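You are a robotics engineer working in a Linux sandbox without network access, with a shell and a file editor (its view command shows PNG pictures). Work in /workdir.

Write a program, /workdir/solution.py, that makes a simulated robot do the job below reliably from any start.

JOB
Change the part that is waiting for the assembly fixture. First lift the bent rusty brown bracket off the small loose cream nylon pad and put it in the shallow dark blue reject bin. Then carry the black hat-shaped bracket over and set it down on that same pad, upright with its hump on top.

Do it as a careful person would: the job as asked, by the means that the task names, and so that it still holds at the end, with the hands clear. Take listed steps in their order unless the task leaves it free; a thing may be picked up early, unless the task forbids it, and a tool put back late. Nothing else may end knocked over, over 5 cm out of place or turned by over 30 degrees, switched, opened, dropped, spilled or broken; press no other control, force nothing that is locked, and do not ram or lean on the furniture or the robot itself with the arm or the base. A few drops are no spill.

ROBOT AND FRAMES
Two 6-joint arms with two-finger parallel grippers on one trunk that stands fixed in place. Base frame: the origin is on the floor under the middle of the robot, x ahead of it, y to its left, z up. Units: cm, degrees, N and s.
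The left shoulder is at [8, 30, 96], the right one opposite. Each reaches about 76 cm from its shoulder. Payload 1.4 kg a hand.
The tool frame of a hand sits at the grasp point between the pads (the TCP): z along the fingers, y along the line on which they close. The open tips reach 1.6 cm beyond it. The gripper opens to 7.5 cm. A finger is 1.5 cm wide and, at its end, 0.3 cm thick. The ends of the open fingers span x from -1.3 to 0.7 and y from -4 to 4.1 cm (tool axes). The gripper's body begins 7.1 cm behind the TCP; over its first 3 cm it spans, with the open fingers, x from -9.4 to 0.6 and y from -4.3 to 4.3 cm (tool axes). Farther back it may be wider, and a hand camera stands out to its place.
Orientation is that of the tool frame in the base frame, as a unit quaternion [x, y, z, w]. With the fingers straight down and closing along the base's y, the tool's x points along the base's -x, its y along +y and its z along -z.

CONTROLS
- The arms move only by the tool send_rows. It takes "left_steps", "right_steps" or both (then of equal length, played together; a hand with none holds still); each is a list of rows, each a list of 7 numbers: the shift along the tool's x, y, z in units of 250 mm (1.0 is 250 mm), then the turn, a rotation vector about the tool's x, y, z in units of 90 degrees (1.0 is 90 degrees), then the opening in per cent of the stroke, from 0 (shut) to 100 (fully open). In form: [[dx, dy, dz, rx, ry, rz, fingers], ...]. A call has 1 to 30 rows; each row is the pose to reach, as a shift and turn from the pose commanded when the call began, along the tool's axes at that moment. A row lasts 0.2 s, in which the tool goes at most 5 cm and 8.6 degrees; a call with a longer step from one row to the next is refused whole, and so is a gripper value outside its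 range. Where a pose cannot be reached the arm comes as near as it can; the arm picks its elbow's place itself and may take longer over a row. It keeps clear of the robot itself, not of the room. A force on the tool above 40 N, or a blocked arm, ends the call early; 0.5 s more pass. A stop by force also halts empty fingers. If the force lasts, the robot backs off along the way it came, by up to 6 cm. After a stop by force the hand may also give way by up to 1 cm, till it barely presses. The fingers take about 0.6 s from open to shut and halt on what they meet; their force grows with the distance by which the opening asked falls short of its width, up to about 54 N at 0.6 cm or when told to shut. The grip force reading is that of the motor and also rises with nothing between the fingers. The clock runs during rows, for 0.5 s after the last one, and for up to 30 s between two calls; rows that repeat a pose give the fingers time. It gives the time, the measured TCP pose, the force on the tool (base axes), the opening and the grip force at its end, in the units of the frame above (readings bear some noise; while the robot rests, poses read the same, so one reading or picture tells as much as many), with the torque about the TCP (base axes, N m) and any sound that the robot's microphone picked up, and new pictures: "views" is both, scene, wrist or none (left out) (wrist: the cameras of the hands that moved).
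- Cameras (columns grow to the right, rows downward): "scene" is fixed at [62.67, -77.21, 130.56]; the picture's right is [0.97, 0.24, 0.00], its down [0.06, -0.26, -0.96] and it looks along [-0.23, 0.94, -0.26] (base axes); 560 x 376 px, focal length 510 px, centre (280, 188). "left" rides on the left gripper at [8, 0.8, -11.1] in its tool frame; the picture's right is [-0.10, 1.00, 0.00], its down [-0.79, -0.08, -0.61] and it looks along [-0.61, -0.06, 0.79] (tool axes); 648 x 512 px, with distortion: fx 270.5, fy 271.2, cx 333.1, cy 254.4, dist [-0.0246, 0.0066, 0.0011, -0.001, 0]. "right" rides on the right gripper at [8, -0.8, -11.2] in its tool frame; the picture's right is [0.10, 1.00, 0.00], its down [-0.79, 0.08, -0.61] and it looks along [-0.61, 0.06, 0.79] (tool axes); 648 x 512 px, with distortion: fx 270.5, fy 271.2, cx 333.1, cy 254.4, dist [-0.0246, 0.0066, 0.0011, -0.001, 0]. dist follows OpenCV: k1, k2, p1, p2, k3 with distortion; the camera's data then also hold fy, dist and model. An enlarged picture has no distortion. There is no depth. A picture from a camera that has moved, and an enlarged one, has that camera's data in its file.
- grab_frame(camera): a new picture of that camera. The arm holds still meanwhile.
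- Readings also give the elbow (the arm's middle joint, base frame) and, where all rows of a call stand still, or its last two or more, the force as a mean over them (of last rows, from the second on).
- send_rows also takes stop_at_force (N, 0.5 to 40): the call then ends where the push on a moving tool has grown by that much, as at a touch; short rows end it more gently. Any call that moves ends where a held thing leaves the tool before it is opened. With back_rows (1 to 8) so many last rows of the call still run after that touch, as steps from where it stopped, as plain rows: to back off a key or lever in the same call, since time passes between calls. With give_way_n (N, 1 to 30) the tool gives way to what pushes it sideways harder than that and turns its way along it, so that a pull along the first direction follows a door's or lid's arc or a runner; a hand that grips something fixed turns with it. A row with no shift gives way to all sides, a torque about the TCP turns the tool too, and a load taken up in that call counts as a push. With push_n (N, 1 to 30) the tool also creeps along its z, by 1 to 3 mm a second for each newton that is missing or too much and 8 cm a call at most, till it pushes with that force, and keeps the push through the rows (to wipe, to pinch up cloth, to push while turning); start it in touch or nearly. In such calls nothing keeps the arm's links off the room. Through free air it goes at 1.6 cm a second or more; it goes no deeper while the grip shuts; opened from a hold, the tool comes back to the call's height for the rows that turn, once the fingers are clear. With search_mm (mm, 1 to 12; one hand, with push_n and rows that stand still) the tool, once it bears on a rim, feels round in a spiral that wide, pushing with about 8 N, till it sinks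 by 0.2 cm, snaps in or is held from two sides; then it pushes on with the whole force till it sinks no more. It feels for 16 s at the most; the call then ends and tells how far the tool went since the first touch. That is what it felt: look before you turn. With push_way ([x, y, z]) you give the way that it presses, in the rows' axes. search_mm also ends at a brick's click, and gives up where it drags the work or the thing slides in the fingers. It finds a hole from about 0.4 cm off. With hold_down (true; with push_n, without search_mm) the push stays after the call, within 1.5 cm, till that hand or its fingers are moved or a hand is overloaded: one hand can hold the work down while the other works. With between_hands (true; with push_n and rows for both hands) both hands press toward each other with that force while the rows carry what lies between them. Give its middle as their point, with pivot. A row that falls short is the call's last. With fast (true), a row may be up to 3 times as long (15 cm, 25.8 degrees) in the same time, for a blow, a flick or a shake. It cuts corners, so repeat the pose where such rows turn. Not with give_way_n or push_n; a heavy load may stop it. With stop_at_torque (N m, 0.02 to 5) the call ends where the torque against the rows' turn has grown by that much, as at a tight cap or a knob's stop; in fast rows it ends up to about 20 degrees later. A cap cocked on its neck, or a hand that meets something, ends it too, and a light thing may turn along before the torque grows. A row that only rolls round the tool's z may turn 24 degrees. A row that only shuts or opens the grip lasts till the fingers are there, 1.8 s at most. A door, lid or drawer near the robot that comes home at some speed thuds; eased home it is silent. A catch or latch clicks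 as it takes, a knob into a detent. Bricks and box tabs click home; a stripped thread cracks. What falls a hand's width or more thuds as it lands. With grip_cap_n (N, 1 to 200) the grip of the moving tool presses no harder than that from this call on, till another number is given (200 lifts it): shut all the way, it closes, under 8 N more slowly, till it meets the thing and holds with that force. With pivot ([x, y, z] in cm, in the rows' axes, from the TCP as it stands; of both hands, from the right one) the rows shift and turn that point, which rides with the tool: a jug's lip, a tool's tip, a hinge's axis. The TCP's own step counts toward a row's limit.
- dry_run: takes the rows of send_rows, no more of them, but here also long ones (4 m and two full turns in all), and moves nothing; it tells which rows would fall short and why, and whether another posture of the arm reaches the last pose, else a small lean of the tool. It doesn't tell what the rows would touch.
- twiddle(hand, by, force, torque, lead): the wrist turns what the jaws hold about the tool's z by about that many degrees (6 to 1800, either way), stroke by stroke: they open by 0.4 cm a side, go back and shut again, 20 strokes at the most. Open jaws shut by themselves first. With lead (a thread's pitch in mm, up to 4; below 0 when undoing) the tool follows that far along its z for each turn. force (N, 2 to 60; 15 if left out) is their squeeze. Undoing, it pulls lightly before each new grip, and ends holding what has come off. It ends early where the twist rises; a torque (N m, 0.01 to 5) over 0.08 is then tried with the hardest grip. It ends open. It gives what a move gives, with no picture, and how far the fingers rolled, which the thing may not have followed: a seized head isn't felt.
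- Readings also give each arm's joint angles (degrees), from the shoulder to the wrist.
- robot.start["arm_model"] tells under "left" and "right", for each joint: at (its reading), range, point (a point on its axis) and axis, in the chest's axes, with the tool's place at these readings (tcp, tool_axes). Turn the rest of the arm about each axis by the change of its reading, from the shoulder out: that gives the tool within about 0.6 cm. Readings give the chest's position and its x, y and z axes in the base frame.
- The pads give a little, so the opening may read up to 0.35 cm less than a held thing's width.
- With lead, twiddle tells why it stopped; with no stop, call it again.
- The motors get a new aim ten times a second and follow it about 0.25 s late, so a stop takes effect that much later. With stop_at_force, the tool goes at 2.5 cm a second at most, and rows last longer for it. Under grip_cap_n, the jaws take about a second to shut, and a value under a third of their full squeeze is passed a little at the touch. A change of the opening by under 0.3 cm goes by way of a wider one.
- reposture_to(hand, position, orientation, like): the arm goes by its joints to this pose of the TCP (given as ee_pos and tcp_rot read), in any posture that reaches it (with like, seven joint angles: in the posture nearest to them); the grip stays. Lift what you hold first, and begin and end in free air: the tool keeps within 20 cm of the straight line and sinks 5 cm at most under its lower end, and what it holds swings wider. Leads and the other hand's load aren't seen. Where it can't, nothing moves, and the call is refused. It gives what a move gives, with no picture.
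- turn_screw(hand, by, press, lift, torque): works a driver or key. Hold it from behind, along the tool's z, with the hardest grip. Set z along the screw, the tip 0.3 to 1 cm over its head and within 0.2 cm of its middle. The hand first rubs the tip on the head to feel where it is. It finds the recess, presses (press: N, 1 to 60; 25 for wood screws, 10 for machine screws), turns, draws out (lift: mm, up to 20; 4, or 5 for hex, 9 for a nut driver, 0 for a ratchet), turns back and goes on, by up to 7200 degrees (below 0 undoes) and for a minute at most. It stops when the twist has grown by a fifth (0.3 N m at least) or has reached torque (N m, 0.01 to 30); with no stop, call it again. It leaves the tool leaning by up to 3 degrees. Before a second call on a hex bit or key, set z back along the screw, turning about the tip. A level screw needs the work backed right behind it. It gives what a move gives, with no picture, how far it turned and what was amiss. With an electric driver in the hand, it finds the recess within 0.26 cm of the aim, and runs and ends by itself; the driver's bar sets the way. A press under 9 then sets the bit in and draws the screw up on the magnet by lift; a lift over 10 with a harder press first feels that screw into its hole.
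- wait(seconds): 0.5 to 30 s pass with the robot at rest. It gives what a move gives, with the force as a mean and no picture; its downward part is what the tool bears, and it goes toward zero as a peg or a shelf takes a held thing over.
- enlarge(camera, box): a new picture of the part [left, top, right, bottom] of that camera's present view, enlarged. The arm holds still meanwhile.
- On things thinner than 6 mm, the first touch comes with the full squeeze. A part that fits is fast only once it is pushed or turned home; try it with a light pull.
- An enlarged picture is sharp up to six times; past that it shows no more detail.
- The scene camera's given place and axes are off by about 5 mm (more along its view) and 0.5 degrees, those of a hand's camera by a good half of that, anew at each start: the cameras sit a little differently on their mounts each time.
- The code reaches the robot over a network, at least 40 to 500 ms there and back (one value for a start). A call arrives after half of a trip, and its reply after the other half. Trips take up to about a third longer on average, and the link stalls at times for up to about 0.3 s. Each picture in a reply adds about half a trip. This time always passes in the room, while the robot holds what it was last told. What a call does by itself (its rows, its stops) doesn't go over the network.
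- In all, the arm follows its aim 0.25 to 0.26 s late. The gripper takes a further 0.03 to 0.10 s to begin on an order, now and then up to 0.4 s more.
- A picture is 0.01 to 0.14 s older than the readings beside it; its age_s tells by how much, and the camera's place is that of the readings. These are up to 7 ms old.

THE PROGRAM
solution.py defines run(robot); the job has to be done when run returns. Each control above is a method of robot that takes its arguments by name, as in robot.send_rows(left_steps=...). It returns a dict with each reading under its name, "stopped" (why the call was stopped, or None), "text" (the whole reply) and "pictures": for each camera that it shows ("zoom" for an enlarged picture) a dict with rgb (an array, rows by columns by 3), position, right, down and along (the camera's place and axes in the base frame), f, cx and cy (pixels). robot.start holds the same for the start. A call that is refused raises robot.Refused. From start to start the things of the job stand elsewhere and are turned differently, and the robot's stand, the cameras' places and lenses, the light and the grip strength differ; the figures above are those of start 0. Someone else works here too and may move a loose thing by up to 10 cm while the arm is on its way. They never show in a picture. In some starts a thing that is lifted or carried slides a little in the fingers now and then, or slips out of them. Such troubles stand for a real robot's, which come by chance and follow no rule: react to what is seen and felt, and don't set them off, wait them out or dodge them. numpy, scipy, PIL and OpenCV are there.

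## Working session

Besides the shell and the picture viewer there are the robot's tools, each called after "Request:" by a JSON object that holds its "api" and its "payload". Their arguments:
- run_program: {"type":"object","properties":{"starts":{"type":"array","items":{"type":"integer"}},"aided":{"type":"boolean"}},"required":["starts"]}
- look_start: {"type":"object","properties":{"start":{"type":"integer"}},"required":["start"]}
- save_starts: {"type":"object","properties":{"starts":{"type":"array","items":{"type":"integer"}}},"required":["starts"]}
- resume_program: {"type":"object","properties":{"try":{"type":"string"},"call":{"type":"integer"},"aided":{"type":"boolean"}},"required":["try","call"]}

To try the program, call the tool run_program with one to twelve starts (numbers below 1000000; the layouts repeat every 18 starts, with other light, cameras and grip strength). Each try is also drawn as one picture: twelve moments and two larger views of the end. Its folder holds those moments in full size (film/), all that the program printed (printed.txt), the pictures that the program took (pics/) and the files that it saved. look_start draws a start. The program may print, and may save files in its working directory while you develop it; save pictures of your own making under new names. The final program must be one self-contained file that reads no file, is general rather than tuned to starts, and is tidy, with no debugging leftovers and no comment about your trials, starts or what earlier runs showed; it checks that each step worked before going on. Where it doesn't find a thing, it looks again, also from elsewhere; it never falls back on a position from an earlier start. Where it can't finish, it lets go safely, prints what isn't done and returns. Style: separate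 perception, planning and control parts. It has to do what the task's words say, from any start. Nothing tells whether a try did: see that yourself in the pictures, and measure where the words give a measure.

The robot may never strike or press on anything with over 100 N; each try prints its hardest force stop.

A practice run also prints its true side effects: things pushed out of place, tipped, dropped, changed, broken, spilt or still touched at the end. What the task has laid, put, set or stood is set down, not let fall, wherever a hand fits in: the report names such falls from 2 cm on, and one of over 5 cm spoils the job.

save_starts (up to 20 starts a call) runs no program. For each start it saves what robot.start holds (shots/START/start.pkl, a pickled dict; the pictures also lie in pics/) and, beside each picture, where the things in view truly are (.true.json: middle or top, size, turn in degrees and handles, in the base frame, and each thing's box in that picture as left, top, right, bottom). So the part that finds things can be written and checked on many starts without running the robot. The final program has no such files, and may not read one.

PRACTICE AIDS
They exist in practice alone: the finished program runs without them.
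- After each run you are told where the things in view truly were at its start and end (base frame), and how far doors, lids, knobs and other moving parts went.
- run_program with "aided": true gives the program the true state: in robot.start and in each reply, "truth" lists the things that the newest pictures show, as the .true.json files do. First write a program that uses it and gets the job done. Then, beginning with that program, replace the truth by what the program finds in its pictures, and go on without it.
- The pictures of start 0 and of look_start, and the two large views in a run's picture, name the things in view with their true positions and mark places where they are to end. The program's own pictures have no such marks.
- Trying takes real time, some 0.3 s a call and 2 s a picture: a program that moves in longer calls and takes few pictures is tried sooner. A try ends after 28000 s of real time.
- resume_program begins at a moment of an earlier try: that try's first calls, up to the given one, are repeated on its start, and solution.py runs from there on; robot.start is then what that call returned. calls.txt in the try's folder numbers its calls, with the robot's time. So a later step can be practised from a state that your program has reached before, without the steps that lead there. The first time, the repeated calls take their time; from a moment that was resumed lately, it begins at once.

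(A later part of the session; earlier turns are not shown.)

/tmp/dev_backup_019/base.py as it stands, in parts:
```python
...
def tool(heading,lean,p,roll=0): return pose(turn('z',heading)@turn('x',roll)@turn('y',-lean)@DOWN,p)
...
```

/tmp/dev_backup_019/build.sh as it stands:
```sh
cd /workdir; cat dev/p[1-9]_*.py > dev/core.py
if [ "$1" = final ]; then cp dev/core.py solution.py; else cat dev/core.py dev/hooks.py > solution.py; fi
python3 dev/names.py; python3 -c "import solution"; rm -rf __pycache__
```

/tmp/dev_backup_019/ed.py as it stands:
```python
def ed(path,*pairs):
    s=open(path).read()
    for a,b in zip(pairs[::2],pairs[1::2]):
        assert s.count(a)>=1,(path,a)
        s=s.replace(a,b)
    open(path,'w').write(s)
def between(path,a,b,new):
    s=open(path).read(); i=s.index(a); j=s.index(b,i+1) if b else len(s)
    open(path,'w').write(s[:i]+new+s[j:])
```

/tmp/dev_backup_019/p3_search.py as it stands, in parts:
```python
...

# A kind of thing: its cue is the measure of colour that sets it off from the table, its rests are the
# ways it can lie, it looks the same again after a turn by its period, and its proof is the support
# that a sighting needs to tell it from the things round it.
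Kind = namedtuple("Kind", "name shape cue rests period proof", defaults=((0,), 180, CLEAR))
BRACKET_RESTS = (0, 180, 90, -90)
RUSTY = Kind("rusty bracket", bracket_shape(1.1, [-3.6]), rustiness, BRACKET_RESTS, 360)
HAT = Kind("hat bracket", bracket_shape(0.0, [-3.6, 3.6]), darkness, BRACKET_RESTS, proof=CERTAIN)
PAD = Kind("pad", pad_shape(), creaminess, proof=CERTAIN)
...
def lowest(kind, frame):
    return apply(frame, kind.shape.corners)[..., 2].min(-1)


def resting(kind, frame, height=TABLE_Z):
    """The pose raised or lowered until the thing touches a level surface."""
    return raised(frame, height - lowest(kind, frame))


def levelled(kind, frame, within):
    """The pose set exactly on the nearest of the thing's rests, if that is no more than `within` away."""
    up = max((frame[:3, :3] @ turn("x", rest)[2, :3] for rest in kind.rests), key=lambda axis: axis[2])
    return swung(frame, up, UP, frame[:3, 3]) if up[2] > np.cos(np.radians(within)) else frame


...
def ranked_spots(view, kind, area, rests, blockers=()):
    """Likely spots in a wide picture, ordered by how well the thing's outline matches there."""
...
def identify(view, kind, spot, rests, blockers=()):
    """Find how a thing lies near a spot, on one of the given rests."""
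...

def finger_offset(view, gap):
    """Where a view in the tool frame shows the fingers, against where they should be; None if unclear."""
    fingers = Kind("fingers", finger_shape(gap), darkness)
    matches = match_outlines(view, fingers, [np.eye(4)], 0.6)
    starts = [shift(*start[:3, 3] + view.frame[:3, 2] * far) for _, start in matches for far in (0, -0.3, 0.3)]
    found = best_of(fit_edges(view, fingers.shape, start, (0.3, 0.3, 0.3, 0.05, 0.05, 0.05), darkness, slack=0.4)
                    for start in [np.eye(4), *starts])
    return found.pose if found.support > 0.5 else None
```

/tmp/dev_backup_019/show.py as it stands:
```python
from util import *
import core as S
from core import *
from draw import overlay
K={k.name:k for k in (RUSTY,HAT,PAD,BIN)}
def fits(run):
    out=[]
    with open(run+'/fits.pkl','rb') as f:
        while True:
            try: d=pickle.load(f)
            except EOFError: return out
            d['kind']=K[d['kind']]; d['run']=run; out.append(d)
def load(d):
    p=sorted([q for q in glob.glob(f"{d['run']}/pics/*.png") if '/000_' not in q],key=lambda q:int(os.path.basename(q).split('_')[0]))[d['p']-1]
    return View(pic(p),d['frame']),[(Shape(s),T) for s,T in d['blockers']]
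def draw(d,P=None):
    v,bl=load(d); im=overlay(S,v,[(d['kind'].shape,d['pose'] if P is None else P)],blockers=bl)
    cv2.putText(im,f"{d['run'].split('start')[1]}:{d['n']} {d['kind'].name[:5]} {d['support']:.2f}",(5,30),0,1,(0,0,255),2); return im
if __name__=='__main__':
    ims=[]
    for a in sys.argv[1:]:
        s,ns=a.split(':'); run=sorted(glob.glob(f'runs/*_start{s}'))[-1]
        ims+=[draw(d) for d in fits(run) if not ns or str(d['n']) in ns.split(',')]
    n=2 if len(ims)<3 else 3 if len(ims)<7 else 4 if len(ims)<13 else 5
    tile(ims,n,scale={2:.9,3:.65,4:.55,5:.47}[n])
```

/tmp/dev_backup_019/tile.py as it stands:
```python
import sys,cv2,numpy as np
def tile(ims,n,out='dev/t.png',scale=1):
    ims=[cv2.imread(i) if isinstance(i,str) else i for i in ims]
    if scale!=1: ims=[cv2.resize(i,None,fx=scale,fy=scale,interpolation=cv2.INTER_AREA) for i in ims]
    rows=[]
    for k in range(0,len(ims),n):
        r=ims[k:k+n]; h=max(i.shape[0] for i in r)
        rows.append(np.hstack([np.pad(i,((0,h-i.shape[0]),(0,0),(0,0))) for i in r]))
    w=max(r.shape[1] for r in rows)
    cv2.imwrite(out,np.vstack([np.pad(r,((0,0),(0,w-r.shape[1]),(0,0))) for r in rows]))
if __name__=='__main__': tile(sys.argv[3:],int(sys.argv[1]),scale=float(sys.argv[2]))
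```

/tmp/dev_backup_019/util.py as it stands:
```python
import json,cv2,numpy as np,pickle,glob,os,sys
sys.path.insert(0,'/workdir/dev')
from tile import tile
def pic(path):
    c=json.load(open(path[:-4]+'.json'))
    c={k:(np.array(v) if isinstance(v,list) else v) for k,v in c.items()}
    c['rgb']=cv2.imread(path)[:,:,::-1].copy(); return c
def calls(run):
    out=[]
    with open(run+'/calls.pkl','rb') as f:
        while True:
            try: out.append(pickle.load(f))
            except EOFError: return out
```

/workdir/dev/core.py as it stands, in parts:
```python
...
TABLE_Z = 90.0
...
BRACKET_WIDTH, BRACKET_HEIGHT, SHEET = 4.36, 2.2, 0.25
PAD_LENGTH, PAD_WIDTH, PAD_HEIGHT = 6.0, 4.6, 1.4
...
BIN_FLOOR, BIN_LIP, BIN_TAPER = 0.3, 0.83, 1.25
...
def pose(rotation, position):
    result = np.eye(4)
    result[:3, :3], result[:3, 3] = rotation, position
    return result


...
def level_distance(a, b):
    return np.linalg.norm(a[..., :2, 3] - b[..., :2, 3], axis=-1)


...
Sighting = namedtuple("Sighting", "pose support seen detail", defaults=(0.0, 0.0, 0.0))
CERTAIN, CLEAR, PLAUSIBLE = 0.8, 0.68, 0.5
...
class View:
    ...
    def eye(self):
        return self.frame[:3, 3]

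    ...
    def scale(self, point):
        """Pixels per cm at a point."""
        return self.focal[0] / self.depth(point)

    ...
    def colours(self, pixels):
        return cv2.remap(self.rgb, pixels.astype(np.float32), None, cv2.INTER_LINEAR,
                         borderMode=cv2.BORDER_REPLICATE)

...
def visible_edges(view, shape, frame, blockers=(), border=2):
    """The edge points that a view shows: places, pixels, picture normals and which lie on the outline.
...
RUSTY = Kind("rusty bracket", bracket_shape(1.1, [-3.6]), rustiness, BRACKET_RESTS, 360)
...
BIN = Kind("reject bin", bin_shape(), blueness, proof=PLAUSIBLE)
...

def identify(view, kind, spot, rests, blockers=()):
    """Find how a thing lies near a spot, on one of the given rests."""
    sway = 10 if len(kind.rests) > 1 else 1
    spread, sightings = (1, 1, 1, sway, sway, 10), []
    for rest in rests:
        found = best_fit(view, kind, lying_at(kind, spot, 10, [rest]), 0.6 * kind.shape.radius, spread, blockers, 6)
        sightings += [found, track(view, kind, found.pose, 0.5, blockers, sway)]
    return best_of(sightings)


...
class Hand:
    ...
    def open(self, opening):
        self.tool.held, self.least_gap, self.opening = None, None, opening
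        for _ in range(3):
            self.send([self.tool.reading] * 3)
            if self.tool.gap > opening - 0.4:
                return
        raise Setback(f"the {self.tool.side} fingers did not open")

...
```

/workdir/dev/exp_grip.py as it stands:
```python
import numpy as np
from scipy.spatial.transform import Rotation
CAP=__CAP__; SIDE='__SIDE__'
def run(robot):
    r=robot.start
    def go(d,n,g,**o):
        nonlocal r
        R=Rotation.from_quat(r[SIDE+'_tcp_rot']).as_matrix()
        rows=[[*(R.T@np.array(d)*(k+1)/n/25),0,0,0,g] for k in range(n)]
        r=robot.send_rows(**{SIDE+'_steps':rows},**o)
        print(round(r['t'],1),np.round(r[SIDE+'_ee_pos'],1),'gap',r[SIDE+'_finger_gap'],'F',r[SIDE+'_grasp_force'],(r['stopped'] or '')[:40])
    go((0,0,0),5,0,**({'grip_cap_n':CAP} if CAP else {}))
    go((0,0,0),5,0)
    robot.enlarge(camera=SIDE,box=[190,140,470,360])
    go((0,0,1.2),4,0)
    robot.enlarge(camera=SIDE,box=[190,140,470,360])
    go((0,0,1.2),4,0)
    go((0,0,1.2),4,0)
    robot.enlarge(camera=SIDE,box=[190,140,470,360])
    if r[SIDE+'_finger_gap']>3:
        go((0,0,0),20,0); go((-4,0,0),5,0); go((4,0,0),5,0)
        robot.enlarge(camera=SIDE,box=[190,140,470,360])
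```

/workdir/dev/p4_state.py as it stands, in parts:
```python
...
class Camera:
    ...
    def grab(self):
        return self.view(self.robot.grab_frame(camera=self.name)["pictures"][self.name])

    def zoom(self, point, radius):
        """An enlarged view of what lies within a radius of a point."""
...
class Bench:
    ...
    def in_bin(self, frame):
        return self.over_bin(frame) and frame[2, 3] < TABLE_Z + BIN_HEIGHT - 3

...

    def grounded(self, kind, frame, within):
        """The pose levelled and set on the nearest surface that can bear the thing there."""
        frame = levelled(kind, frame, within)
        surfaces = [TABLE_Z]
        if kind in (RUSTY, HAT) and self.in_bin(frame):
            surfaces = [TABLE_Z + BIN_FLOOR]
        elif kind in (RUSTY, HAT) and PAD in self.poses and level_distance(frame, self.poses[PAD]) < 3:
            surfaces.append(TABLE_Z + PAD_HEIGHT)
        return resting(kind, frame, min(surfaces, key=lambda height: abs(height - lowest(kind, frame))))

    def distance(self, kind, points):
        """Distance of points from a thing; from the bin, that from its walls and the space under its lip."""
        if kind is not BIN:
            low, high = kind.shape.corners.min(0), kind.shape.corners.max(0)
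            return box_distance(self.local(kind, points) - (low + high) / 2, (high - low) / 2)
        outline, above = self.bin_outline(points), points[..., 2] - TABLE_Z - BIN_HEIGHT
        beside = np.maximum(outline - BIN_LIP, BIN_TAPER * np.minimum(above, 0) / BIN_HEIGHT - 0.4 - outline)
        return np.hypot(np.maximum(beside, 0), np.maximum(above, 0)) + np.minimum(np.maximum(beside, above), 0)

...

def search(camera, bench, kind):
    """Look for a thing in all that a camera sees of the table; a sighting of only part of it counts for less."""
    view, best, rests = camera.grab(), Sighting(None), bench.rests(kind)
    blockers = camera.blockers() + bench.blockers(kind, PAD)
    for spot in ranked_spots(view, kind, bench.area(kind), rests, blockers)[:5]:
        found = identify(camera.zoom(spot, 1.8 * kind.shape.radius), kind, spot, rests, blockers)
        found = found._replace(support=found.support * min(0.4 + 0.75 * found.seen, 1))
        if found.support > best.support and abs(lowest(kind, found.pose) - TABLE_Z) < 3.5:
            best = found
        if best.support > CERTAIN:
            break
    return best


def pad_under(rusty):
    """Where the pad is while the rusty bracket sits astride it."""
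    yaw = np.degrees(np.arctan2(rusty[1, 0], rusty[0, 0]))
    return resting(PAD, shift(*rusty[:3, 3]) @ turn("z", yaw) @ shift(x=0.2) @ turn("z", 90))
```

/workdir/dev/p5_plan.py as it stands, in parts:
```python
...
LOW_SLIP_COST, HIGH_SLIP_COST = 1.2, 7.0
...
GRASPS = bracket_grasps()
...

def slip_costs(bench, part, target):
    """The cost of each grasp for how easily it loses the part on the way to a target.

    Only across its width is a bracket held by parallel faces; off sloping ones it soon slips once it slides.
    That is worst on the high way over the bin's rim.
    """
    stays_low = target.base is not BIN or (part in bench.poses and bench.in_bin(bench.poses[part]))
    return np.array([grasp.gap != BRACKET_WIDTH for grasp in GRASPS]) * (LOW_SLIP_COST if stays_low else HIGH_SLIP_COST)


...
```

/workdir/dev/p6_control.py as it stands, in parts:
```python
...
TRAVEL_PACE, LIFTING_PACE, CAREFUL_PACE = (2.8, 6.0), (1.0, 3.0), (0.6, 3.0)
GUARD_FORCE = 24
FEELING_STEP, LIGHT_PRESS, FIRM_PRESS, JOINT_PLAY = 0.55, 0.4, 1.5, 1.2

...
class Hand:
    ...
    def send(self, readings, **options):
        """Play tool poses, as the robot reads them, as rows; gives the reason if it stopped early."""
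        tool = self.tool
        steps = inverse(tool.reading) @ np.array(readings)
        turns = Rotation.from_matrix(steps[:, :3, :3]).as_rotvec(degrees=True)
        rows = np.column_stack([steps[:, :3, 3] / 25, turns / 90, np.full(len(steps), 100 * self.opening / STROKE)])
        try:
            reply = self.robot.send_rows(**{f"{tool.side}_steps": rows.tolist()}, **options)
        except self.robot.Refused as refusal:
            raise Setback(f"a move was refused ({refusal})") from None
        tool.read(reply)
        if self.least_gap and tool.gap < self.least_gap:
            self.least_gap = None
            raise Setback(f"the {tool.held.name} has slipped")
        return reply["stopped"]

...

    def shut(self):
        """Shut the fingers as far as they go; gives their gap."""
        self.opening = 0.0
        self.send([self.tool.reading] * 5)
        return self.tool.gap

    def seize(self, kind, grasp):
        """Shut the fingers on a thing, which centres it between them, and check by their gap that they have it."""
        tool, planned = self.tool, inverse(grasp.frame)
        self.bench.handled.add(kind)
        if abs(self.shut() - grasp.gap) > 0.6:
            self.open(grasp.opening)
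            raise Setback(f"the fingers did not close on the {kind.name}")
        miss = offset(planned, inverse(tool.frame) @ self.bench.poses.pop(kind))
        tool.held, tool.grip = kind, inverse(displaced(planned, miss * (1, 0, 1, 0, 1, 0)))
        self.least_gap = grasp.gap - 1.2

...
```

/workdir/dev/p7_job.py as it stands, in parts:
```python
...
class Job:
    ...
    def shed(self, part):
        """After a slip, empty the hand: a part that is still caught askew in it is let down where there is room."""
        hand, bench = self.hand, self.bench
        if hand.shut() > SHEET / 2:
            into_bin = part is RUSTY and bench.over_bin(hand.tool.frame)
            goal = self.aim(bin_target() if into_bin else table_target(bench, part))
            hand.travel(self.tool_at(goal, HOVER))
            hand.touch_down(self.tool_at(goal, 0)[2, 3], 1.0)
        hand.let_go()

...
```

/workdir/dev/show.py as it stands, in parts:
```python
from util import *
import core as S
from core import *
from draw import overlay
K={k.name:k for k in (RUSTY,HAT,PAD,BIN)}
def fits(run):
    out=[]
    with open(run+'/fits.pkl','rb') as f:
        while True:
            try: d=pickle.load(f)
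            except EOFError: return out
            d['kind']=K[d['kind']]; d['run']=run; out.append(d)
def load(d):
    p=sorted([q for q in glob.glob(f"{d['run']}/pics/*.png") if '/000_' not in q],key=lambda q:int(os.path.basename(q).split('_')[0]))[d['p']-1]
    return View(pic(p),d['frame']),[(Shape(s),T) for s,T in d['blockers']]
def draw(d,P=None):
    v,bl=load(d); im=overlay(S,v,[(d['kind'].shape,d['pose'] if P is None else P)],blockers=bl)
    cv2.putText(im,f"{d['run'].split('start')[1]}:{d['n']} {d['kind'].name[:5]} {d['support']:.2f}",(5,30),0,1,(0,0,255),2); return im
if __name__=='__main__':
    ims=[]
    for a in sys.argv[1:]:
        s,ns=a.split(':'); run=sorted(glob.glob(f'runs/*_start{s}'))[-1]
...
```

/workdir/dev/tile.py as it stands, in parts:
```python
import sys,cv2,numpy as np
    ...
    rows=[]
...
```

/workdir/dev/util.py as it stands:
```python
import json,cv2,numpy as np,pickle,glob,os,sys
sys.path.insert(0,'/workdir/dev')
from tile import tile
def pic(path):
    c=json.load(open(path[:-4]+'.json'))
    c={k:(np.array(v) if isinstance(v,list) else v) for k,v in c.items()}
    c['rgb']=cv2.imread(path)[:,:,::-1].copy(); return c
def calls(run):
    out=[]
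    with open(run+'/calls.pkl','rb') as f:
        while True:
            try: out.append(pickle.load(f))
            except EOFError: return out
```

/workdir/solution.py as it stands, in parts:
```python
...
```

Request:
{"api": "resume_program", "payload": {"try": "022_start227", "call": 42}}

```text
start 227: the program ran to its end; ended at 109 s after 8 calls; force stops 0; side effects: none; picture: runs/023_start227/film.png
truly, at the start (base frame, cm): bent rusty bracket middle [58.0, 0.3, 91.9], turned -90.0 degrees; blue reject bin middle [46.7, 33.6, 95.0], turned 3.0 degrees; black hat bracket middle [48.3, -14.0, 91.1], turned -62.0 degrees; spare nylon rest pad middle [58.0, 0.1, 90.7], turned -90.0 degrees
truly, at the end (base frame, cm): bent rusty bracket middle [53.3, -1.2, 91.1], turned -68.0 degrees; blue reject bin middle [46.7, 33.6, 95.0], turned 3.0 degrees; black hat bracket middle [48.3, -14.0, 91.1], turned -62.0 degrees; spare nylon rest pad middle [58.0, 0.3, 90.7], turned -91.0 degrees
99.9 [53.  -0.6 93.6] gap 4.84 F 48.7 
101.8 [53.  -0.6 93.6] gap 4.84 F 47.6 
104.3 [53.2 -0.6 95.3] gap 0.0 F 38.4 stopped in row 4 (right hand): the held 
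106.5 [53.2 -0.6 96.9] gap 0.0 F 38.4 
108.2 [53.2 -0.7 98.3] gap 0.0 F 38.7
```

```bash
cd /workdir && sed -e 's/__CAP__/15/; s/__SIDE__/right/' dev/exp_grip.py > solution.py
```

```text
(no output)
```

Request:
{"api": "resume_program", "payload": {"try": "022_start227", "call": 42}}

```text
start 227: the program ran to its end; ended at 119 s after 12 calls; force stops 0; side effects: bad bracket is still touched; picture: runs/024_start227/film.png
truly, at the start (base frame, cm): bent rusty bracket middle [58.0, 0.3, 91.9], turned -90.0 degrees; blue reject bin middle [46.7, 33.6, 95.0], turned 3.0 degrees; black hat bracket middle [48.3, -14.0, 91.1], turned -62.0 degrees; spare nylon rest pad middle [58.0, 0.1, 90.7], turned -90.0 degrees
truly, at the end (base frame, cm): bent rusty bracket middle [53.1, -1.4, 94.9], turned -67.0 degrees; blue reject bin middle [46.7, 33.6, 95.0], turned 3.0 degrees; black hat bracket middle [48.3, -14.0, 91.1], turned -62.0 degrees; spare nylon rest pad middle [58.0, 0.1, 90.7], turned -89.0 degrees
100.8 [53.1 -0.4 93.6] gap 4.96 F 11.1 
102.6 [53.1 -0.4 93.6] gap 4.96 F 11.4 
104.8 [52.8 -0.6 94.5] gap 4.96 F 11.1 
107.1 [52.8 -0.7 95.7] gap 4.96 F 11.1 
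109.0 [52.9 -0.7 97.2] gap 4.96 F 11.0 
114.4 [52.9 -0.6 97.1] gap 4.96 F 11.0 
116.2 [48.8 -0.7 96.1] gap 4.96 F 11.4 
118.1 [52.7 -0.5 97.4] gap 4.96 F 11.1
```

```bash
cd /workdir && cat > dev/pics.py <<'E'
from util import *
ims=[]
for r in sys.argv[1:]:
    ps=sorted([q for q in glob.glob(f"runs/{r}*/pics/*.png") if '/000_' not in q])
    ims+=[cv2.imread(p) for p in ps[:3]]
tile(ims,3,scale=.6)
E
python3 dev/pics.py 023 024
```

```text
(no output)
```

View /workdir/dev/t.png

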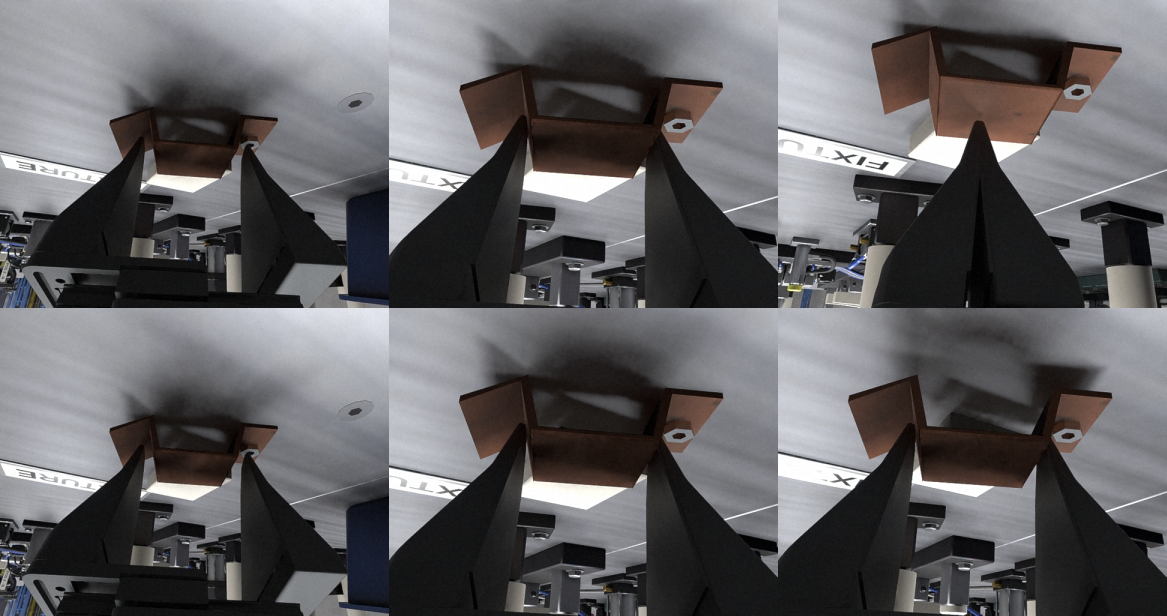

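```bash
cd /workdir && for d in runs/019* runs/021* runs/022*; do grep -E " mv |has slipped" $d/log.txt | awk -v d=$d '/ mv /{ if (s) {print d, "shut", sh, "lost", $1, $2; s=0}; match($0,/gap [0-9.]+/); g=substr($0,RSTART+4,RLENGTH-4)+0; if (pg-g>0.5 && g>3.5 && $5==5 && (g<5.5|| (g>6.45&&g<6.7))) sh=$1" "$4" "g; pg=g } /slipped/{s=1}'; done | grep -v 022_start227
```

```text
runs/019_start217 shut [24 l 4.9 lost [28 50s]
runs/019_start222 shut [38 l 4.84 lost [39 63s]
runs/019_start222 shut [60 l 4.84 lost [61 102s]
runs/019_start222 shut [81 l 4.6 lost [82 139s]
runs/019_start222 shut [102 r 6.51 lost [103 188s]
runs/019_start222 shut [138 l 4.88 lost [143 265s]
runs/019_start223 shut [117 r 4.34 lost [120 217s]
runs/019_start227 shut [19 l 4.82 lost [20 39s]
runs/019_start227 shut [49 l 4.82 lost [52 116s]
runs/019_start227 shut [69 l 4.9 lost [70 152s]
runs/019_start227 shut [90 l 4.88 lost [91 194s]
runs/019_start227 shut [112 l 4.82 lost [113 240s]
runs/019_start236 shut [33 r 4.92 lost [44 74s]
runs/021_start240 shut [23 r 4.92 lost [24 47s]
runs/021_start240 shut [45 r 4.71 lost [52 98s]
runs/021_start242 shut [26 r 6.53 lost [29 52s]
runs/021_start244 shut [20 l 6.56 lost [25 48s]
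runs/021_start252 shut [20 l 4.85 lost [21 40s]
runs/021_start252 shut [42 l 4.81 lost [43 82s]
runs/021_start252 shut [87 l 4.33 lost [90 164s]
runs/022_start222 shut [35 r 4.69 lost [36 61s]
runs/022_start222 shut [59 r 4.91 lost [60 108s]
runs/022_start222 shut [102 r 4.91 lost [103 217s]
runs/022_start222 shut [124 r 4.66 lost [125 260s]
runs/022_start244 shut [51 l 4.32 lost [54 97s]
runs/022_start244 shut [72 l 4.32 lost [75 137s]
runs/022_start244 shut [120 l 4.32 lost [123 238s]
runs/022_start244 shut [138 l 4.35 lost [139 269s]
runs/022_start244 shut [186 l 4.35 lost [190 375s]
runs/022_start248 shut [54 l 4.33 lost [55 96s]
runs/022_start248 shut [74 l 4.33 lost [75 142s]
runs/022_start253 shut [23 l 4.7 lost [26 44s]
```

```bash
cd /workdir && cat > dev/exp_grip.py <<'E'
import numpy as np
from scipy.spatial.transform import Rotation
CAP=__CAP__
def run(robot):
    r=robot.wait(seconds=0.5); SIDE=min(('left','right'),key=lambda s:r[s+'_ee_pos'][2]); out=[]
    def go(d,n,g,**o):
        nonlocal r
        R=Rotation.from_quat(r[SIDE+'_tcp_rot']).as_matrix()
        rows=[[*(R.T@np.array(d)*(1-np.cos(np.pi*(k+1)/n))/2/25),0,0,0,g] for k in range(n)]
        r=robot.send_rows(**{SIDE+'_steps':rows},**o)
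        out.append(f"{r[SIDE+'_finger_gap']}/{r[SIDE+'_grasp_force']:.0f}")
    go((0,0,0),5,0,**({'grip_cap_n':CAP} if CAP else {}))
    go((0,0,3.4),7,0); go((-6,0,0),6,0); go((6,0,0),6,0)
    print(*out)
E
sed -e 's/__CAP__/15/' dev/exp_grip.py > solution.py
```

```text
(no output)
```

Request:
{"api": "resume_program", "payload": {"try": "021_start252", "call": 19}}

```text
start 252: the program ran to its end; ended at 45 s after 5 calls; force stops 0; side effects: none; picture: runs/025_start252/film.png
truly, at the start (base frame, cm): bent rusty bracket middle [58.0, 14.8, 91.9], turned -90.0 degrees; blue reject bin middle [48.7, 49.7, 95.0], turned -25.0 degrees; black hat bracket middle [54.2, -9.8, 91.1], turned 64.0 degrees; spare nylon rest pad middle [58.0, 14.6, 90.7], turned -90.0 degrees
truly, at the end (base frame, cm): bent rusty bracket middle [57.7, 14.9, 91.9], turned -91.0 degrees; blue reject bin middle [48.7, 49.7, 95.0], turned -25.0 degrees; black hat bracket middle [54.2, -9.8, 91.1], turned 64.0 degrees; spare nylon rest pad middle [58.0, 14.7, 90.7], turned -91.0 degrees; front left clamp arm middle [92.0, 39.2, 113.6], turned to 115.0 degrees (shut 0.0, open 115.0)
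truly, parts that move: front left clamp arm turns from 0 (shut) to 115 (open) degrees: 115 at the start, 115 to 115 on the way, 115 at the end
4.96/12 3.22/0 0.0/6 0.0/6
```

Request:
{"api": "resume_program", "payload": {"try": "021_start240", "call": 22}}

```text
start 240: the program ran to its end; ended at 52 s after 5 calls; force stops 0; side effects: none; picture: runs/026_start240/film.png
truly, at the start (base frame, cm): bent rusty bracket middle [53.0, -6.1, 91.9], turned -90.0 degrees; blue reject bin middle [43.3, 26.5, 95.0], turned -13.0 degrees; black hat bracket middle [41.7, -25.2, 91.1], turned -55.0 degrees; spare nylon rest pad middle [53.0, -6.3, 90.7], turned -90.0 degrees; reset button middle [63.3, -64.0, 98.3], slid to -0.0 (shut 0.0, open 0.4)
truly, at the end (base frame, cm): bent rusty bracket middle [52.7, -6.6, 91.7], turned -85.0 degrees; blue reject bin middle [43.3, 26.5, 95.0], turned -13.0 degrees; black hat bracket middle [41.7, -25.2, 91.1], turned -55.0 degrees; spare nylon rest pad middle [53.0, -6.4, 90.7], turned -85.0 degrees; main switch middle [72.5, -44.0, 98.8], turned to 90.0 degrees (shut 0.0, open 90.0)
truly, parts that move: reset button slides from 0 (shut) to 4 (open) mm: -0 at the start, -0 to -0 on the way, -0 at the end; main switch turns from 0 (shut) to 90 (open) degrees: 90 at the start, 90 to 90 on the way, 90 at the end
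4.92/11 3.21/0 0.0/9 0.0/9
```

Request:
{"api": "resume_program", "payload": {"try": "019_start227", "call": 18}}

```text
start 227: the program ran to its end; ended at 45 s after 5 calls; force stops 0; side effects: bad bracket is still touched; picture: runs/027_start227/film.png
truly, at the start (base frame, cm): bent rusty bracket middle [58.0, 0.3, 91.9], turned -90.0 degrees; blue reject bin middle [46.7, 33.6, 95.0], turned 3.0 degrees; black hat bracket middle [48.3, -14.0, 91.1], turned -62.0 degrees; spare nylon rest pad middle [58.0, 0.1, 90.7], turned -90.0 degrees
truly, at the end (base frame, cm): bent rusty bracket middle [57.4, -0.3, 95.0], turned -90.0 degrees; blue reject bin middle [48.3, 26.2, 95.0], turned 3.0 degrees; black hat bracket middle [48.3, -14.0, 91.1], turned -62.0 degrees; spare nylon rest pad middle [57.9, 0.1, 90.7], turned -89.0 degrees
5.06/12 5.06/11 5.06/12 5.06/12
```

Request:
{"api": "resume_program", "payload": {"try": "022_start222", "call": 58}}

```text
start 222: the program ran to its end; ended at 113 s after 5 calls; force stops 0; side effects: bent rusty bracket was let fall 3 cm into its place; picture: runs/028_start222/film.png
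truly, at the start (base frame, cm): bent rusty bracket middle [53.0, -6.1, 91.9], turned -90.0 degrees; blue reject bin middle [43.3, 26.5, 95.0], turned -13.0 degrees; black hat bracket middle [41.7, -25.2, 91.1], turned -55.0 degrees; spare nylon rest pad middle [53.0, -6.3, 90.7], turned -90.0 degrees; reset button middle [63.3, -64.0, 98.3], slid to -0.0 (shut 0.0, open 0.4)
truly, at the end (base frame, cm): bent rusty bracket middle [47.4, -8.1, 91.1], turned -83.0 degrees; blue reject bin middle [43.3, 26.5, 95.0], turned -13.0 degrees; black hat bracket middle [41.7, -25.2, 91.1], turned -55.0 degrees; spare nylon rest pad middle [52.9, -7.2, 90.7], turned -92.0 degrees; fixture clamp switch middle [63.3, -44.0, 98.8], turned to 0.0 degrees (shut 0.0, open 90.0); main switch middle [72.5, -44.0, 98.8], turned to 90.0 degrees (shut 0.0, open 90.0)
truly, parts that move: reset button slides from 0 (shut) to 4 (open) mm: -0 at the start, -0 to -0 on the way, -0 at the end; fixture clamp switch turns from 0 (shut) to 90 (open) degrees: 0 at the start, 0 to 0 on the way, 0 at the end; main switch turns from 0 (shut) to 90 (open) degrees: 90 at the start, 90 to 90 on the way, 90 at the end
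5.04/12 4.91/14 4.64/0 3.15/0
```

Request:
{"api": "resume_program", "payload": {"try": "022_start227", "call": 62}}

```text
start 227: the program ran to its end; ended at 158 s after 5 calls; force stops 0; side effects: bad bracket is still touched; picture: runs/029_start227/film.png
truly, at the start (base frame, cm): bent rusty bracket middle [58.0, 0.3, 91.9], turned -90.0 degrees; blue reject bin middle [46.7, 33.6, 95.0], turned 3.0 degrees; black hat bracket middle [48.3, -14.0, 91.1], turned -62.0 degrees; spare nylon rest pad middle [58.0, 0.1, 90.7], turned -90.0 degrees
truly, at the end (base frame, cm): bent rusty bracket middle [53.3, -1.7, 95.3], turned -68.0 degrees; blue reject bin middle [46.7, 33.6, 95.0], turned 3.0 degrees; black hat bracket middle [48.3, -14.0, 91.1], turned -62.0 degrees; spare nylon rest pad middle [58.0, 0.1, 90.7], turned -89.0 degrees
4.78/13 4.78/13 4.78/12 4.78/12
```

```bash
cd /workdir && sed -i "s|run=sorted(glob.glob(f'runs/\*_start{s}'))\[-1\]|run=os.path.dirname(sorted(glob.glob(f'runs/*_start{s}/fits.pkl'))[-1])|" dev/show.py && python3 dev/show.py 222:9,14,70,80,142,143
```

```text
(no output)
```

View /workdir/dev/t.png

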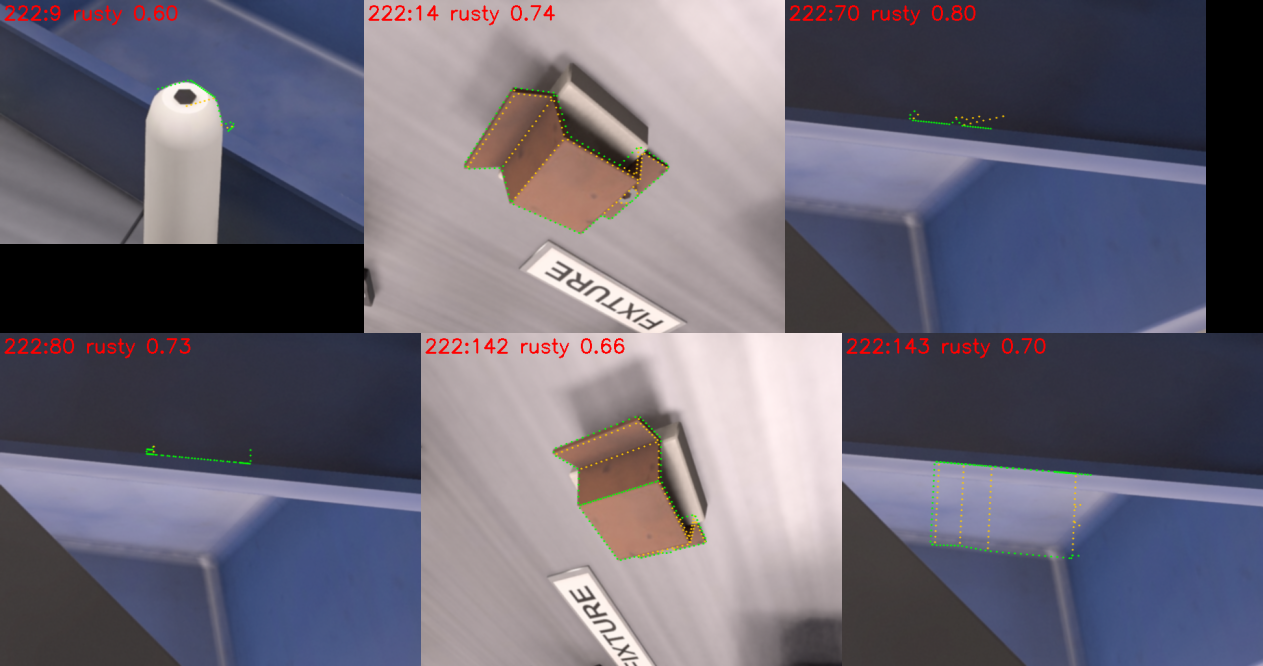

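```bash
cd /workdir && cat > dev/t14.py <<'E'
from show import *
rows=[]
for run in sorted(glob.glob('runs/01[5-9]_*/fits.pkl')+glob.glob('runs/02*/fits.pkl')):
    for d in fits(os.path.dirname(run)):
        if d['name']=='identify' and d['kind'] in (RUSTY,BIN) and d['support']>.45 and d['seen']>.2:
            v,bl=load(d); P,px,nr,ol=visible_edges(v,d['kind'].shape,d['pose'],bl)
            if ol.sum()<8: continue
            c=d['kind'].cue(v.colours((px+nr*0.08*d['kind'].shape.radius*v.scale(d['pose'][:3,3]))[ol][None]))[0]
            rows.append((d['kind'].name,np.median(c),d['support'],d['seen'],run.split('/')[1],d['n'],v.eye[1]<-70))
pickle.dump(rows,open('dev/hue.pkl','wb'))
for k in (RUSTY,BIN):
  for sc in (0,1):
    R=[r for r in rows if r[0]==k.name and r[6]==sc]
    if not R: continue
    H,_,_=np.histogram2d([r[2]*min(.4+.75*r[3],1) for r in R],[r[1] for r in R],bins=([0,.5,.55,.6,.65,.7,.8,1.1],[-9,0,.2,.4,.5,.6,.7,.8,1,1.2,1.5,9]))
    print(k.name,'scene' if sc else 'hand','rows support 0,.5,.55,.6,.65,.7,.8; cols hue <0,0,.2,.4,.5,.6,.7,.8,1,1.2,1.5'); print(H.astype(int))
print([(r[4][1:].replace('_start',':'),r[5],round(r[1],2),round(r[2],2)) for r in rows if r[0]==RUSTY.name and (.3<r[1]<.9 or (r[1]>.9 and r[2]<.6))])
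E
python3 dev/t14.py
```

```text
rusty bracket hand rows support 0,.5,.55,.6,.65,.7,.8; cols hue <0,0,.2,.4,.5,.6,.7,.8,1,1.2,1.5
[[14  3  6  0  0  1  0  0  0  1  0]
 [ 8  5  0  0  0  0  0  0  0  2  1]
 [ 0  1  2  0  0  1  0  0  0  1  5]
 [ 0  1  3  0  0  0  0  1  0  4 10]
 [ 0  0  0  0  0  0  0  0  0  1  7]
 [ 0  1  0  0  0  0  0  0  0  4 39]
 [ 0  0  0  0  0  0  0  0  0  6 73]]
rusty bracket scene rows support 0,.5,.55,.6,.65,.7,.8; cols hue <0,0,.2,.4,.5,.6,.7,.8,1,1.2,1.5
[[ 0  0  0  0  0  0  0  0  0  0  0]
 [ 2  0  0  0  0  0  0  0  0  0  0]
 [ 0  0  0  0  0  0  0  0  0  1  0]
 [ 1  0  0  0  0  0  0  0  0  0  1]
 [ 0  0  0  0  0  0  0  0  0  0  0]
 [ 0  0  0  0  0  0  0  0  0  0  3]
 [ 0  0  0  0  0  0  0  0  0  3 22]]
reject bin hand rows support 0,.5,.55,.6,.65,.7,.8; cols hue <0,0,.2,.4,.5,.6,.7,.8,1,1.2,1.5
[[ 0  0  0  0  0  0  0  0  1  1  1]
 [ 0  0  0  0  0  0  0  0  1  0  2]
 [ 0  0  0  0  0  0  0  1  1  0  1]
 [ 0  0  0  0  0  0  0  0  0  0  0]
 [ 0  0  0  0  0  0  0  0  0  0  4]
 [ 0  0  0  0  0  0  0  1  0  0  7]
 [ 0  0  0  0  0  0  0  0  0  1 34]]
reject bin scene rows support 0,.5,.55,.6,.65,.7,.8; cols hue <0,0,.2,.4,.5,.6,.7,.8,1,1.2,1.5
[[ 0  0  0  0  0  0  0  0  0  2  0]
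 [ 0  1  0  0  0  0  0  1  0  0  1]
 [ 0  0  0  0  0  0  0  0  0  0  1]
 [ 0  0  0  0  1  0  0  0  0  0  2]
 [ 0  0  0  0  0  0  0  0  2  3  4]
 [ 0  0  0  0  0  0  0  0  0  0  7]
 [ 0  0  0  0  0  0  0  0  0  1 17]]
[('15:10', 10, np.float32(1.32), np.float32(0.5)), ('15:11', 59, np.float32(1.61), np.float32(0.58)), ('15:11', 70, np.float32(1.62), np.float32(0.56)), ('15:4', 10, np.float32(1.43), np.float32(0.54)), ('16:199', 35, np.float32(1.48), np.float32(0.59)), ('16:206', 96, np.float32(1.51), np.float32(0.58)), ('17:4', 9, np.float32(1.44), np.float32(0.55)), ('17:4', 43, np.float32(1.4), np.float32(0.59)), ('19:222', 15, np.float32(0.67), np.float32(0.5)), ('19:226', 9, np.float32(0.87), np.float32(0.64)), ('19:227', 29, np.float32(1.58), np.float32(0.6)), ('19:230', 9, np.float32(0.37), np.float32(0.64)), ('19:230', 10, np.float32(0.38), np.float32(0.73)), ('21:252', 9, np.float32(0.33), np.float32(0.56)), ('21:255', 9, np.float32(1.57), np.float32(0.58)), ('22:222', 15, np.float32(0.68), np.float32(0.55)), ('22:243', 9, np.float32(1.62), np.float32(0.54)), ('22:253', 42, np.float32(0.3), np.float32(0.63))]
```

```bash
cd /workdir && for s in 253 256; do grep -B4 -A1 "not where" runs/022_start$s/log.txt | sed -e 's/ F \[.*\]//' | cut -c1-130; grep -A22 "not where" runs/022_start$s/log.txt | grep -E "identify rusty|GRASP" | head -4| cut -c1-130; done; cat > dev/t15.py <<'E'
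from show import *
rows=pickle.load(open('dev/hue.pkl','rb'))
R=[r for r in rows if r[0]==RUSTY.name and r[1]>1.1 and r[2]<.68 and not r[6]]
seen=set(); ims=[]
for r in R:
    if r[4] in seen: continue
    seen.add(r[4]); ims+=[draw(d) for d in fits('runs/'+r[4]) if d['n']==r[5] and d['name']=='identify']
tile(ims[:12],4,scale=.55)
E
python3 dev/t15.py
```

```text
[49 104s]     mv l 19 [ 50.9  18.2 105.1] h52 r-5 l34 err [-0.1 -0.1  0.1] 1 gap 6.4 
[50 106s]     mv l 6 [50.9 18.2 97.5] h52 r-0 l32 err [ 0.2 -0.   0.1] 1 gap 6.4 
[51 106s]    fingers 6.4 [-0.03  0.44 -0.26]
[51 106s]    track rusty bracket [47.  16.5 91.1] y-128 t5 s0.62 v0.66 d[-4.2 -2.1 -0.1] [-3.  4. -1.]
[51 106s] SETBACK the rusty bracket is not where it was
[52 109s]     mv l 12 [ 51.1  18.2 104. ] h53 r-3 l34 err [-0.  -0.1 -1.3] 2 gap 6.4 
[58 118s]    identify rusty bracket [48.5 28.  92.2] y162 t15 s0.34 v0.25 
[59 118s]    identify rusty bracket [42.6 14.5 91.3] y-131 t3 s0.90 v1.00 
[59 118s] GRASP rusty bracket left [42.4 14.3 92.1] h49 r0 l20 op6.4 c0.0 sp4.4 rm3.6
[62 136s] GRASP rusty bracket left [42.4 14.2 92.1] h49 r0 l24 op6.4 c0.0 sp4.5 rm4.2
[53 96s]     mv l 6 [ 49.9 -10.3  98. ] h-45 r0 l46 err [-0.4  0.1 -0.2] 1 gap 6.4 
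[54 99s]     mv l 9 [ 49.9 -10.3  94.8] h-45 r-0 l45 err [ 0.3 -0.2  0.1] 1 gap 6.4 
[55 99s]    fingers 6.4 [ 0.32  0.18 -0.5 ]
[55 99s]    track rusty bracket [ 54.2 -12.   91.2] y-41 t9 s0.42 v0.97 d[ 3.8 -1.1  0. ] [-6. -7.  3.]
[55 99s] SETBACK the rusty bracket is not where it was
[56 104s]     mv l 16 [ 50.2 -10.6 104. ] h-45 r0 l54 err [ 0.2  0.1 -1.6] 1 gap 6.4 
[62 110s]    identify rusty bracket [ 54.9 -12.8  91.3] y-43 t0 s0.95 v1.00 
[64 128s] GRASP rusty bracket right [ 54.4 -12.3  92. ] h-43 r0 l40 op6.4 c0.0 sp1.8 rm3.7
[68 136s] GRASP rusty bracket right [ 55.5 -12.8  91.9] h-39 r0 l44 op6.4 c0.0 sp1.1 rm2.7
```

View /workdir/dev/t.png

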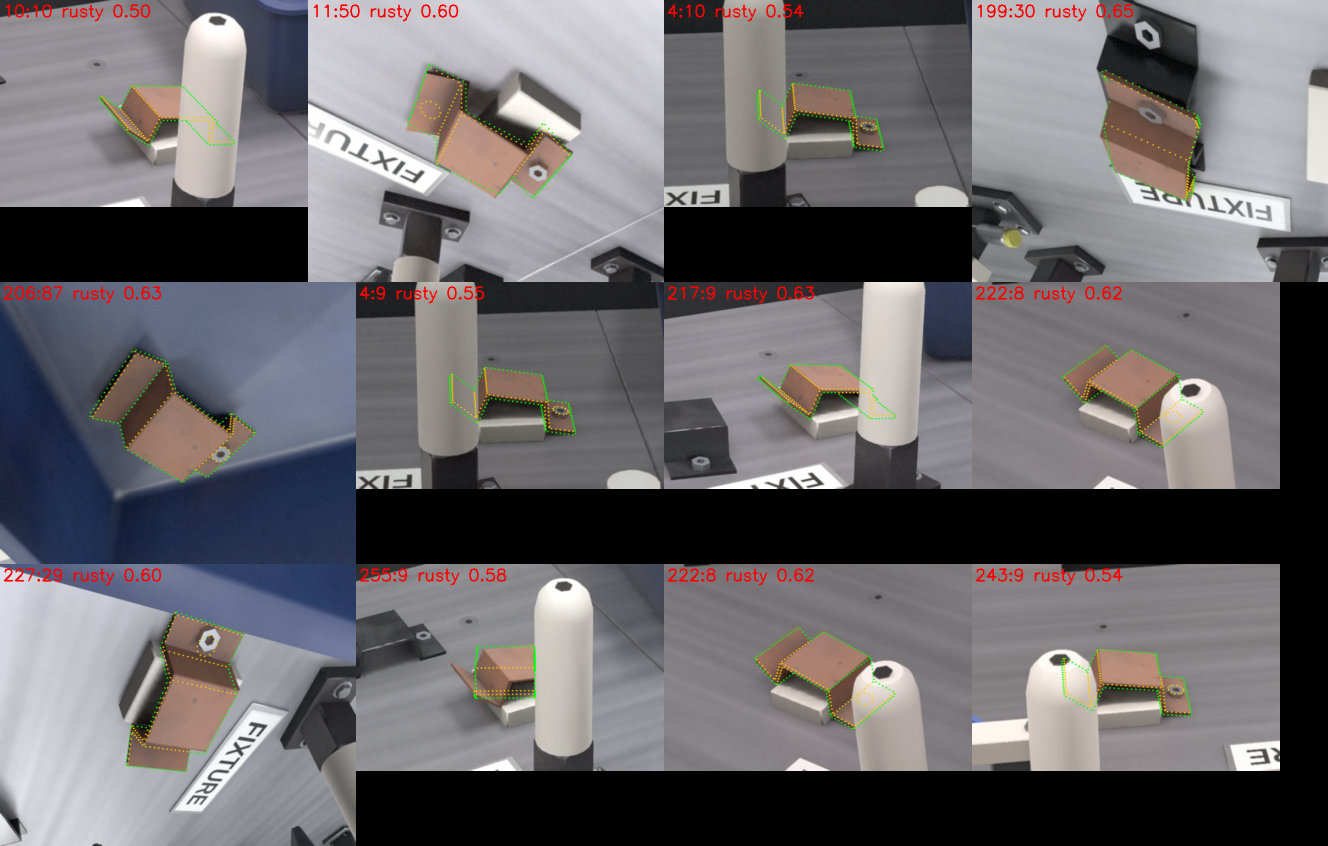

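```bash
cd /workdir && python3 - <<'E'
import sys; sys.path.insert(0,'dev')
from ed import *
ed('dev/p3_search.py','''# A kind of thing: its cue is the measure of colour that sets it off from the table, its rests are the
# ways it can lie, it looks the same again after a turn by its period, and its proof is the support
# that a sighting needs to tell it from the things round it.
Kind = namedtuple("Kind", "name shape cue rests period proof", defaults=((0,), 180, CLEAR))
''','''# A kind of thing: its cue is the measure of colour that sets it off from the table, its rests are the
# ways it can lie, it looks the same again after a turn by its period, its proof is the support
# that a sighting needs to tell it from the things round it, and its hue is the least value of its cue.
Kind = namedtuple("Kind", "name shape cue rests period proof hue", defaults=((0,), 180, CLEAR, -np.inf))
''','rustiness, BRACKET_RESTS, 360)','rustiness, BRACKET_RESTS, 360, proof=0.63, hue=1.1)',
'''def finger_offset(''','''def colour_match(view, kind, frame, blockers):
    """How well (0 to 1) that which lies just inside a thing's outline has its colour."""
    _, pixels, normals, outline = visible_edges(view, kind.shape, frame, blockers)
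    inside = (pixels + 0.4 * view.scale(frame[:3, 3]) * normals)[None, outline]
    return np.clip(1 + np.median(kind.cue(view.colours(inside))) - kind.hue, 0, 1) if outline.any() else 0.0


def finger_offset(''')
between('dev/p4_state.py','def search(','def pad_under(','''def search(camera, bench, kind):
    """Look for a thing in all that a camera sees of the table.

    A sighting counts for less if it is of only part of the thing or of the wrong colour.
    """
    view, best, rests, area = camera.grab(), Sighting(None), bench.rests(kind), bench.area(kind)
    blockers = camera.blockers() + bench.blockers(kind, PAD)

    def in_area(point):
        return np.linalg.norm((area - point)[:, :2], axis=1).min() < 4

    for spot in list(filter(in_area, ranked_spots(view, kind, area, rests, blockers)))[:5]:
        close = camera.zoom(spot, 1.8 * kind.shape.radius)
        found = identify(close, kind, spot, rests, blockers)
        support = found.support * min(0.4 + 0.75 * found.seen, 1) * colour_match(close, kind, found.pose, blockers)
        if support > best.support and in_area(found.pose[:3, 3]) and abs(lowest(kind, found.pose) - TABLE_Z) < 3.5:
            best = found._replace(support=support)
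        if best.support > CERTAIN:
            break
    return best


''')
between('dev/p4_state.py','    def grounded(','    def distance(','''    def grounded(self, kind, frame, within):
        """The pose levelled and set on the surface that bears the thing there."""
        frame, surface = levelled(kind, frame, within), TABLE_Z
        if kind in (RUSTY, HAT) and self.in_bin(frame):
            surface += BIN_FLOOR
        elif kind in (RUSTY, HAT) and PAD in self.poses and np.abs(frame[2, :3]).max() > 0.9999:
            surface += PAD_HEIGHT * (level_distance(frame, self.poses[PAD]) < 2.7)
        return resting(kind, frame, surface)

''')
ed('dev/p5_plan.py','''def slip_costs(bench, part, target):
    """The cost of each grasp for how easily it loses the part on the way to a target.

    Only across its width is a bracket held by parallel faces; off sloping ones it soon slips once it slides.
    That is worst on the high way over the bin's rim.
    """
''','''def firm(grasp):
    """Only across its width is a bracket held by parallel faces; off sloping ones it soon slips once it slides."""
    return grasp.gap == BRACKET_WIDTH


def slip_costs(bench, part, target):
    """The cost of each grasp for how easily it loses the part, which is worst on the high way over the bin's rim."""
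''','''    return np.array([grasp.gap != BRACKET_WIDTH for grasp in GRASPS]) * (LOW_SLIP_COST if stays_low else HIGH_SLIP_COST)
''','''    return np.where([firm(grasp) for grasp in GRASPS], 0, LOW_SLIP_COST if stays_low else HIGH_SLIP_COST)
''')
ed('dev/p6_control.py','''GUARD_FORCE = 24
''','''GUARD_FORCE, SOFT_GRIP, FULL_GRIP = 24, 18, 200
''','''        if self.least_gap and tool.gap < self.least_gap:
''','''        if self.least_gap and (tool.gap < self.least_gap or "left the tool" in (reply["stopped"] or "")):
''','''    def shut(self):
        """Shut the fingers as far as they go; gives their gap."""
        self.opening = 0.0
        self.send([self.tool.reading] * 5)
''','''    def shut(self, force):
        """Shut the fingers as far as they go; gives their gap."""
        self.opening = 0.0
        self.send([self.tool.reading] * 5, grip_cap_n=force)
''','''        """Shut the fingers on a thing, which centres it between them, and check by their gap that they have it."""
''','''        """Shut the fingers on a thing, which centres it between them, and check by their gap that they have it.

        Sloping faces get a soft grip, as a hard one may squeeze them out.
        """
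''','abs(self.shut() - grasp.gap)','abs(self.shut(FULL_GRIP if firm(grasp) else SOFT_GRIP) - grasp.gap)')
ed('dev/p7_job.py','hand.shut() >','hand.shut(SOFT_GRIP) >')
E
sh dev/build.sh; grep -B8 -A2 -E "SETBACK" runs/022_start243/log.txt | sed -e 's/ F \[.*\]//' | cut -c1-130
```

```text
[50 90s]    align l same drift [ 1.5  1.8 -0.2] twist [-3.  1. -5.]
[51 94s]     mv l 11 [53.1  1.2 92. ] h-59 r1 l33 err [0.6 0.1 3.8] 5 gap 6.4 
[52 96s]     mv l 10 [53.3  1.3 92.8] h-59 r1 l33 err [0.5 0.3 2.5] 4 gap 6.4 
[53 99s]     mv l 8 [53.3  1.3 93. ] h-59 r1 l33 err [0.2 0.1 1.8] 3 gap 6.4 
[54 100s]     mv l 7 [53.3  1.3 92.9] h-59 r1 l32 err [0.2 0.3 1.5] 2 gap 6.4 
[55 100s]    fingers 6.4 [-0.15 -0.1  -0.14]
[55 100s]    track rusty bracket [53.3  0.9 90.4] y-59 t1 s0.99 v1.00 d[-0.1  0.1 -0.8] [-0.  1.  0.]
[55 100s]    align l same drift [1.5 1.7 0.6] twist [-4.  1. -5.]
[55 100s] SETBACK the fingers did not get round the rusty bracket
[56 105s]     mv l 15 [ 53.5   1.4 104. ] h-59 r7 l39 err [-0.3 -0.3 -7.8] 10 gap 6.4 
[57 108s]     mv l 14 [ 53.5   1.4 104. ] h-59 r7 l39 err [ 0.  -0.3 -3.8] 5 gap 6.4 
[57 108s] SETBACK the left hand did not get through (it fell short)
[58 110s]     mv l 7 [ 53.5   1.1 104. ] h-59 r4 l41 err [-0.1  0.   0.2] 1 gap 6.4 
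[59 110s]    track reject bin [52.6 30.2 95.1] y-180 t0 s0.81 v1.00 d[ 3.4 -6.2  0.1] [ 0. -0. -0.]
```

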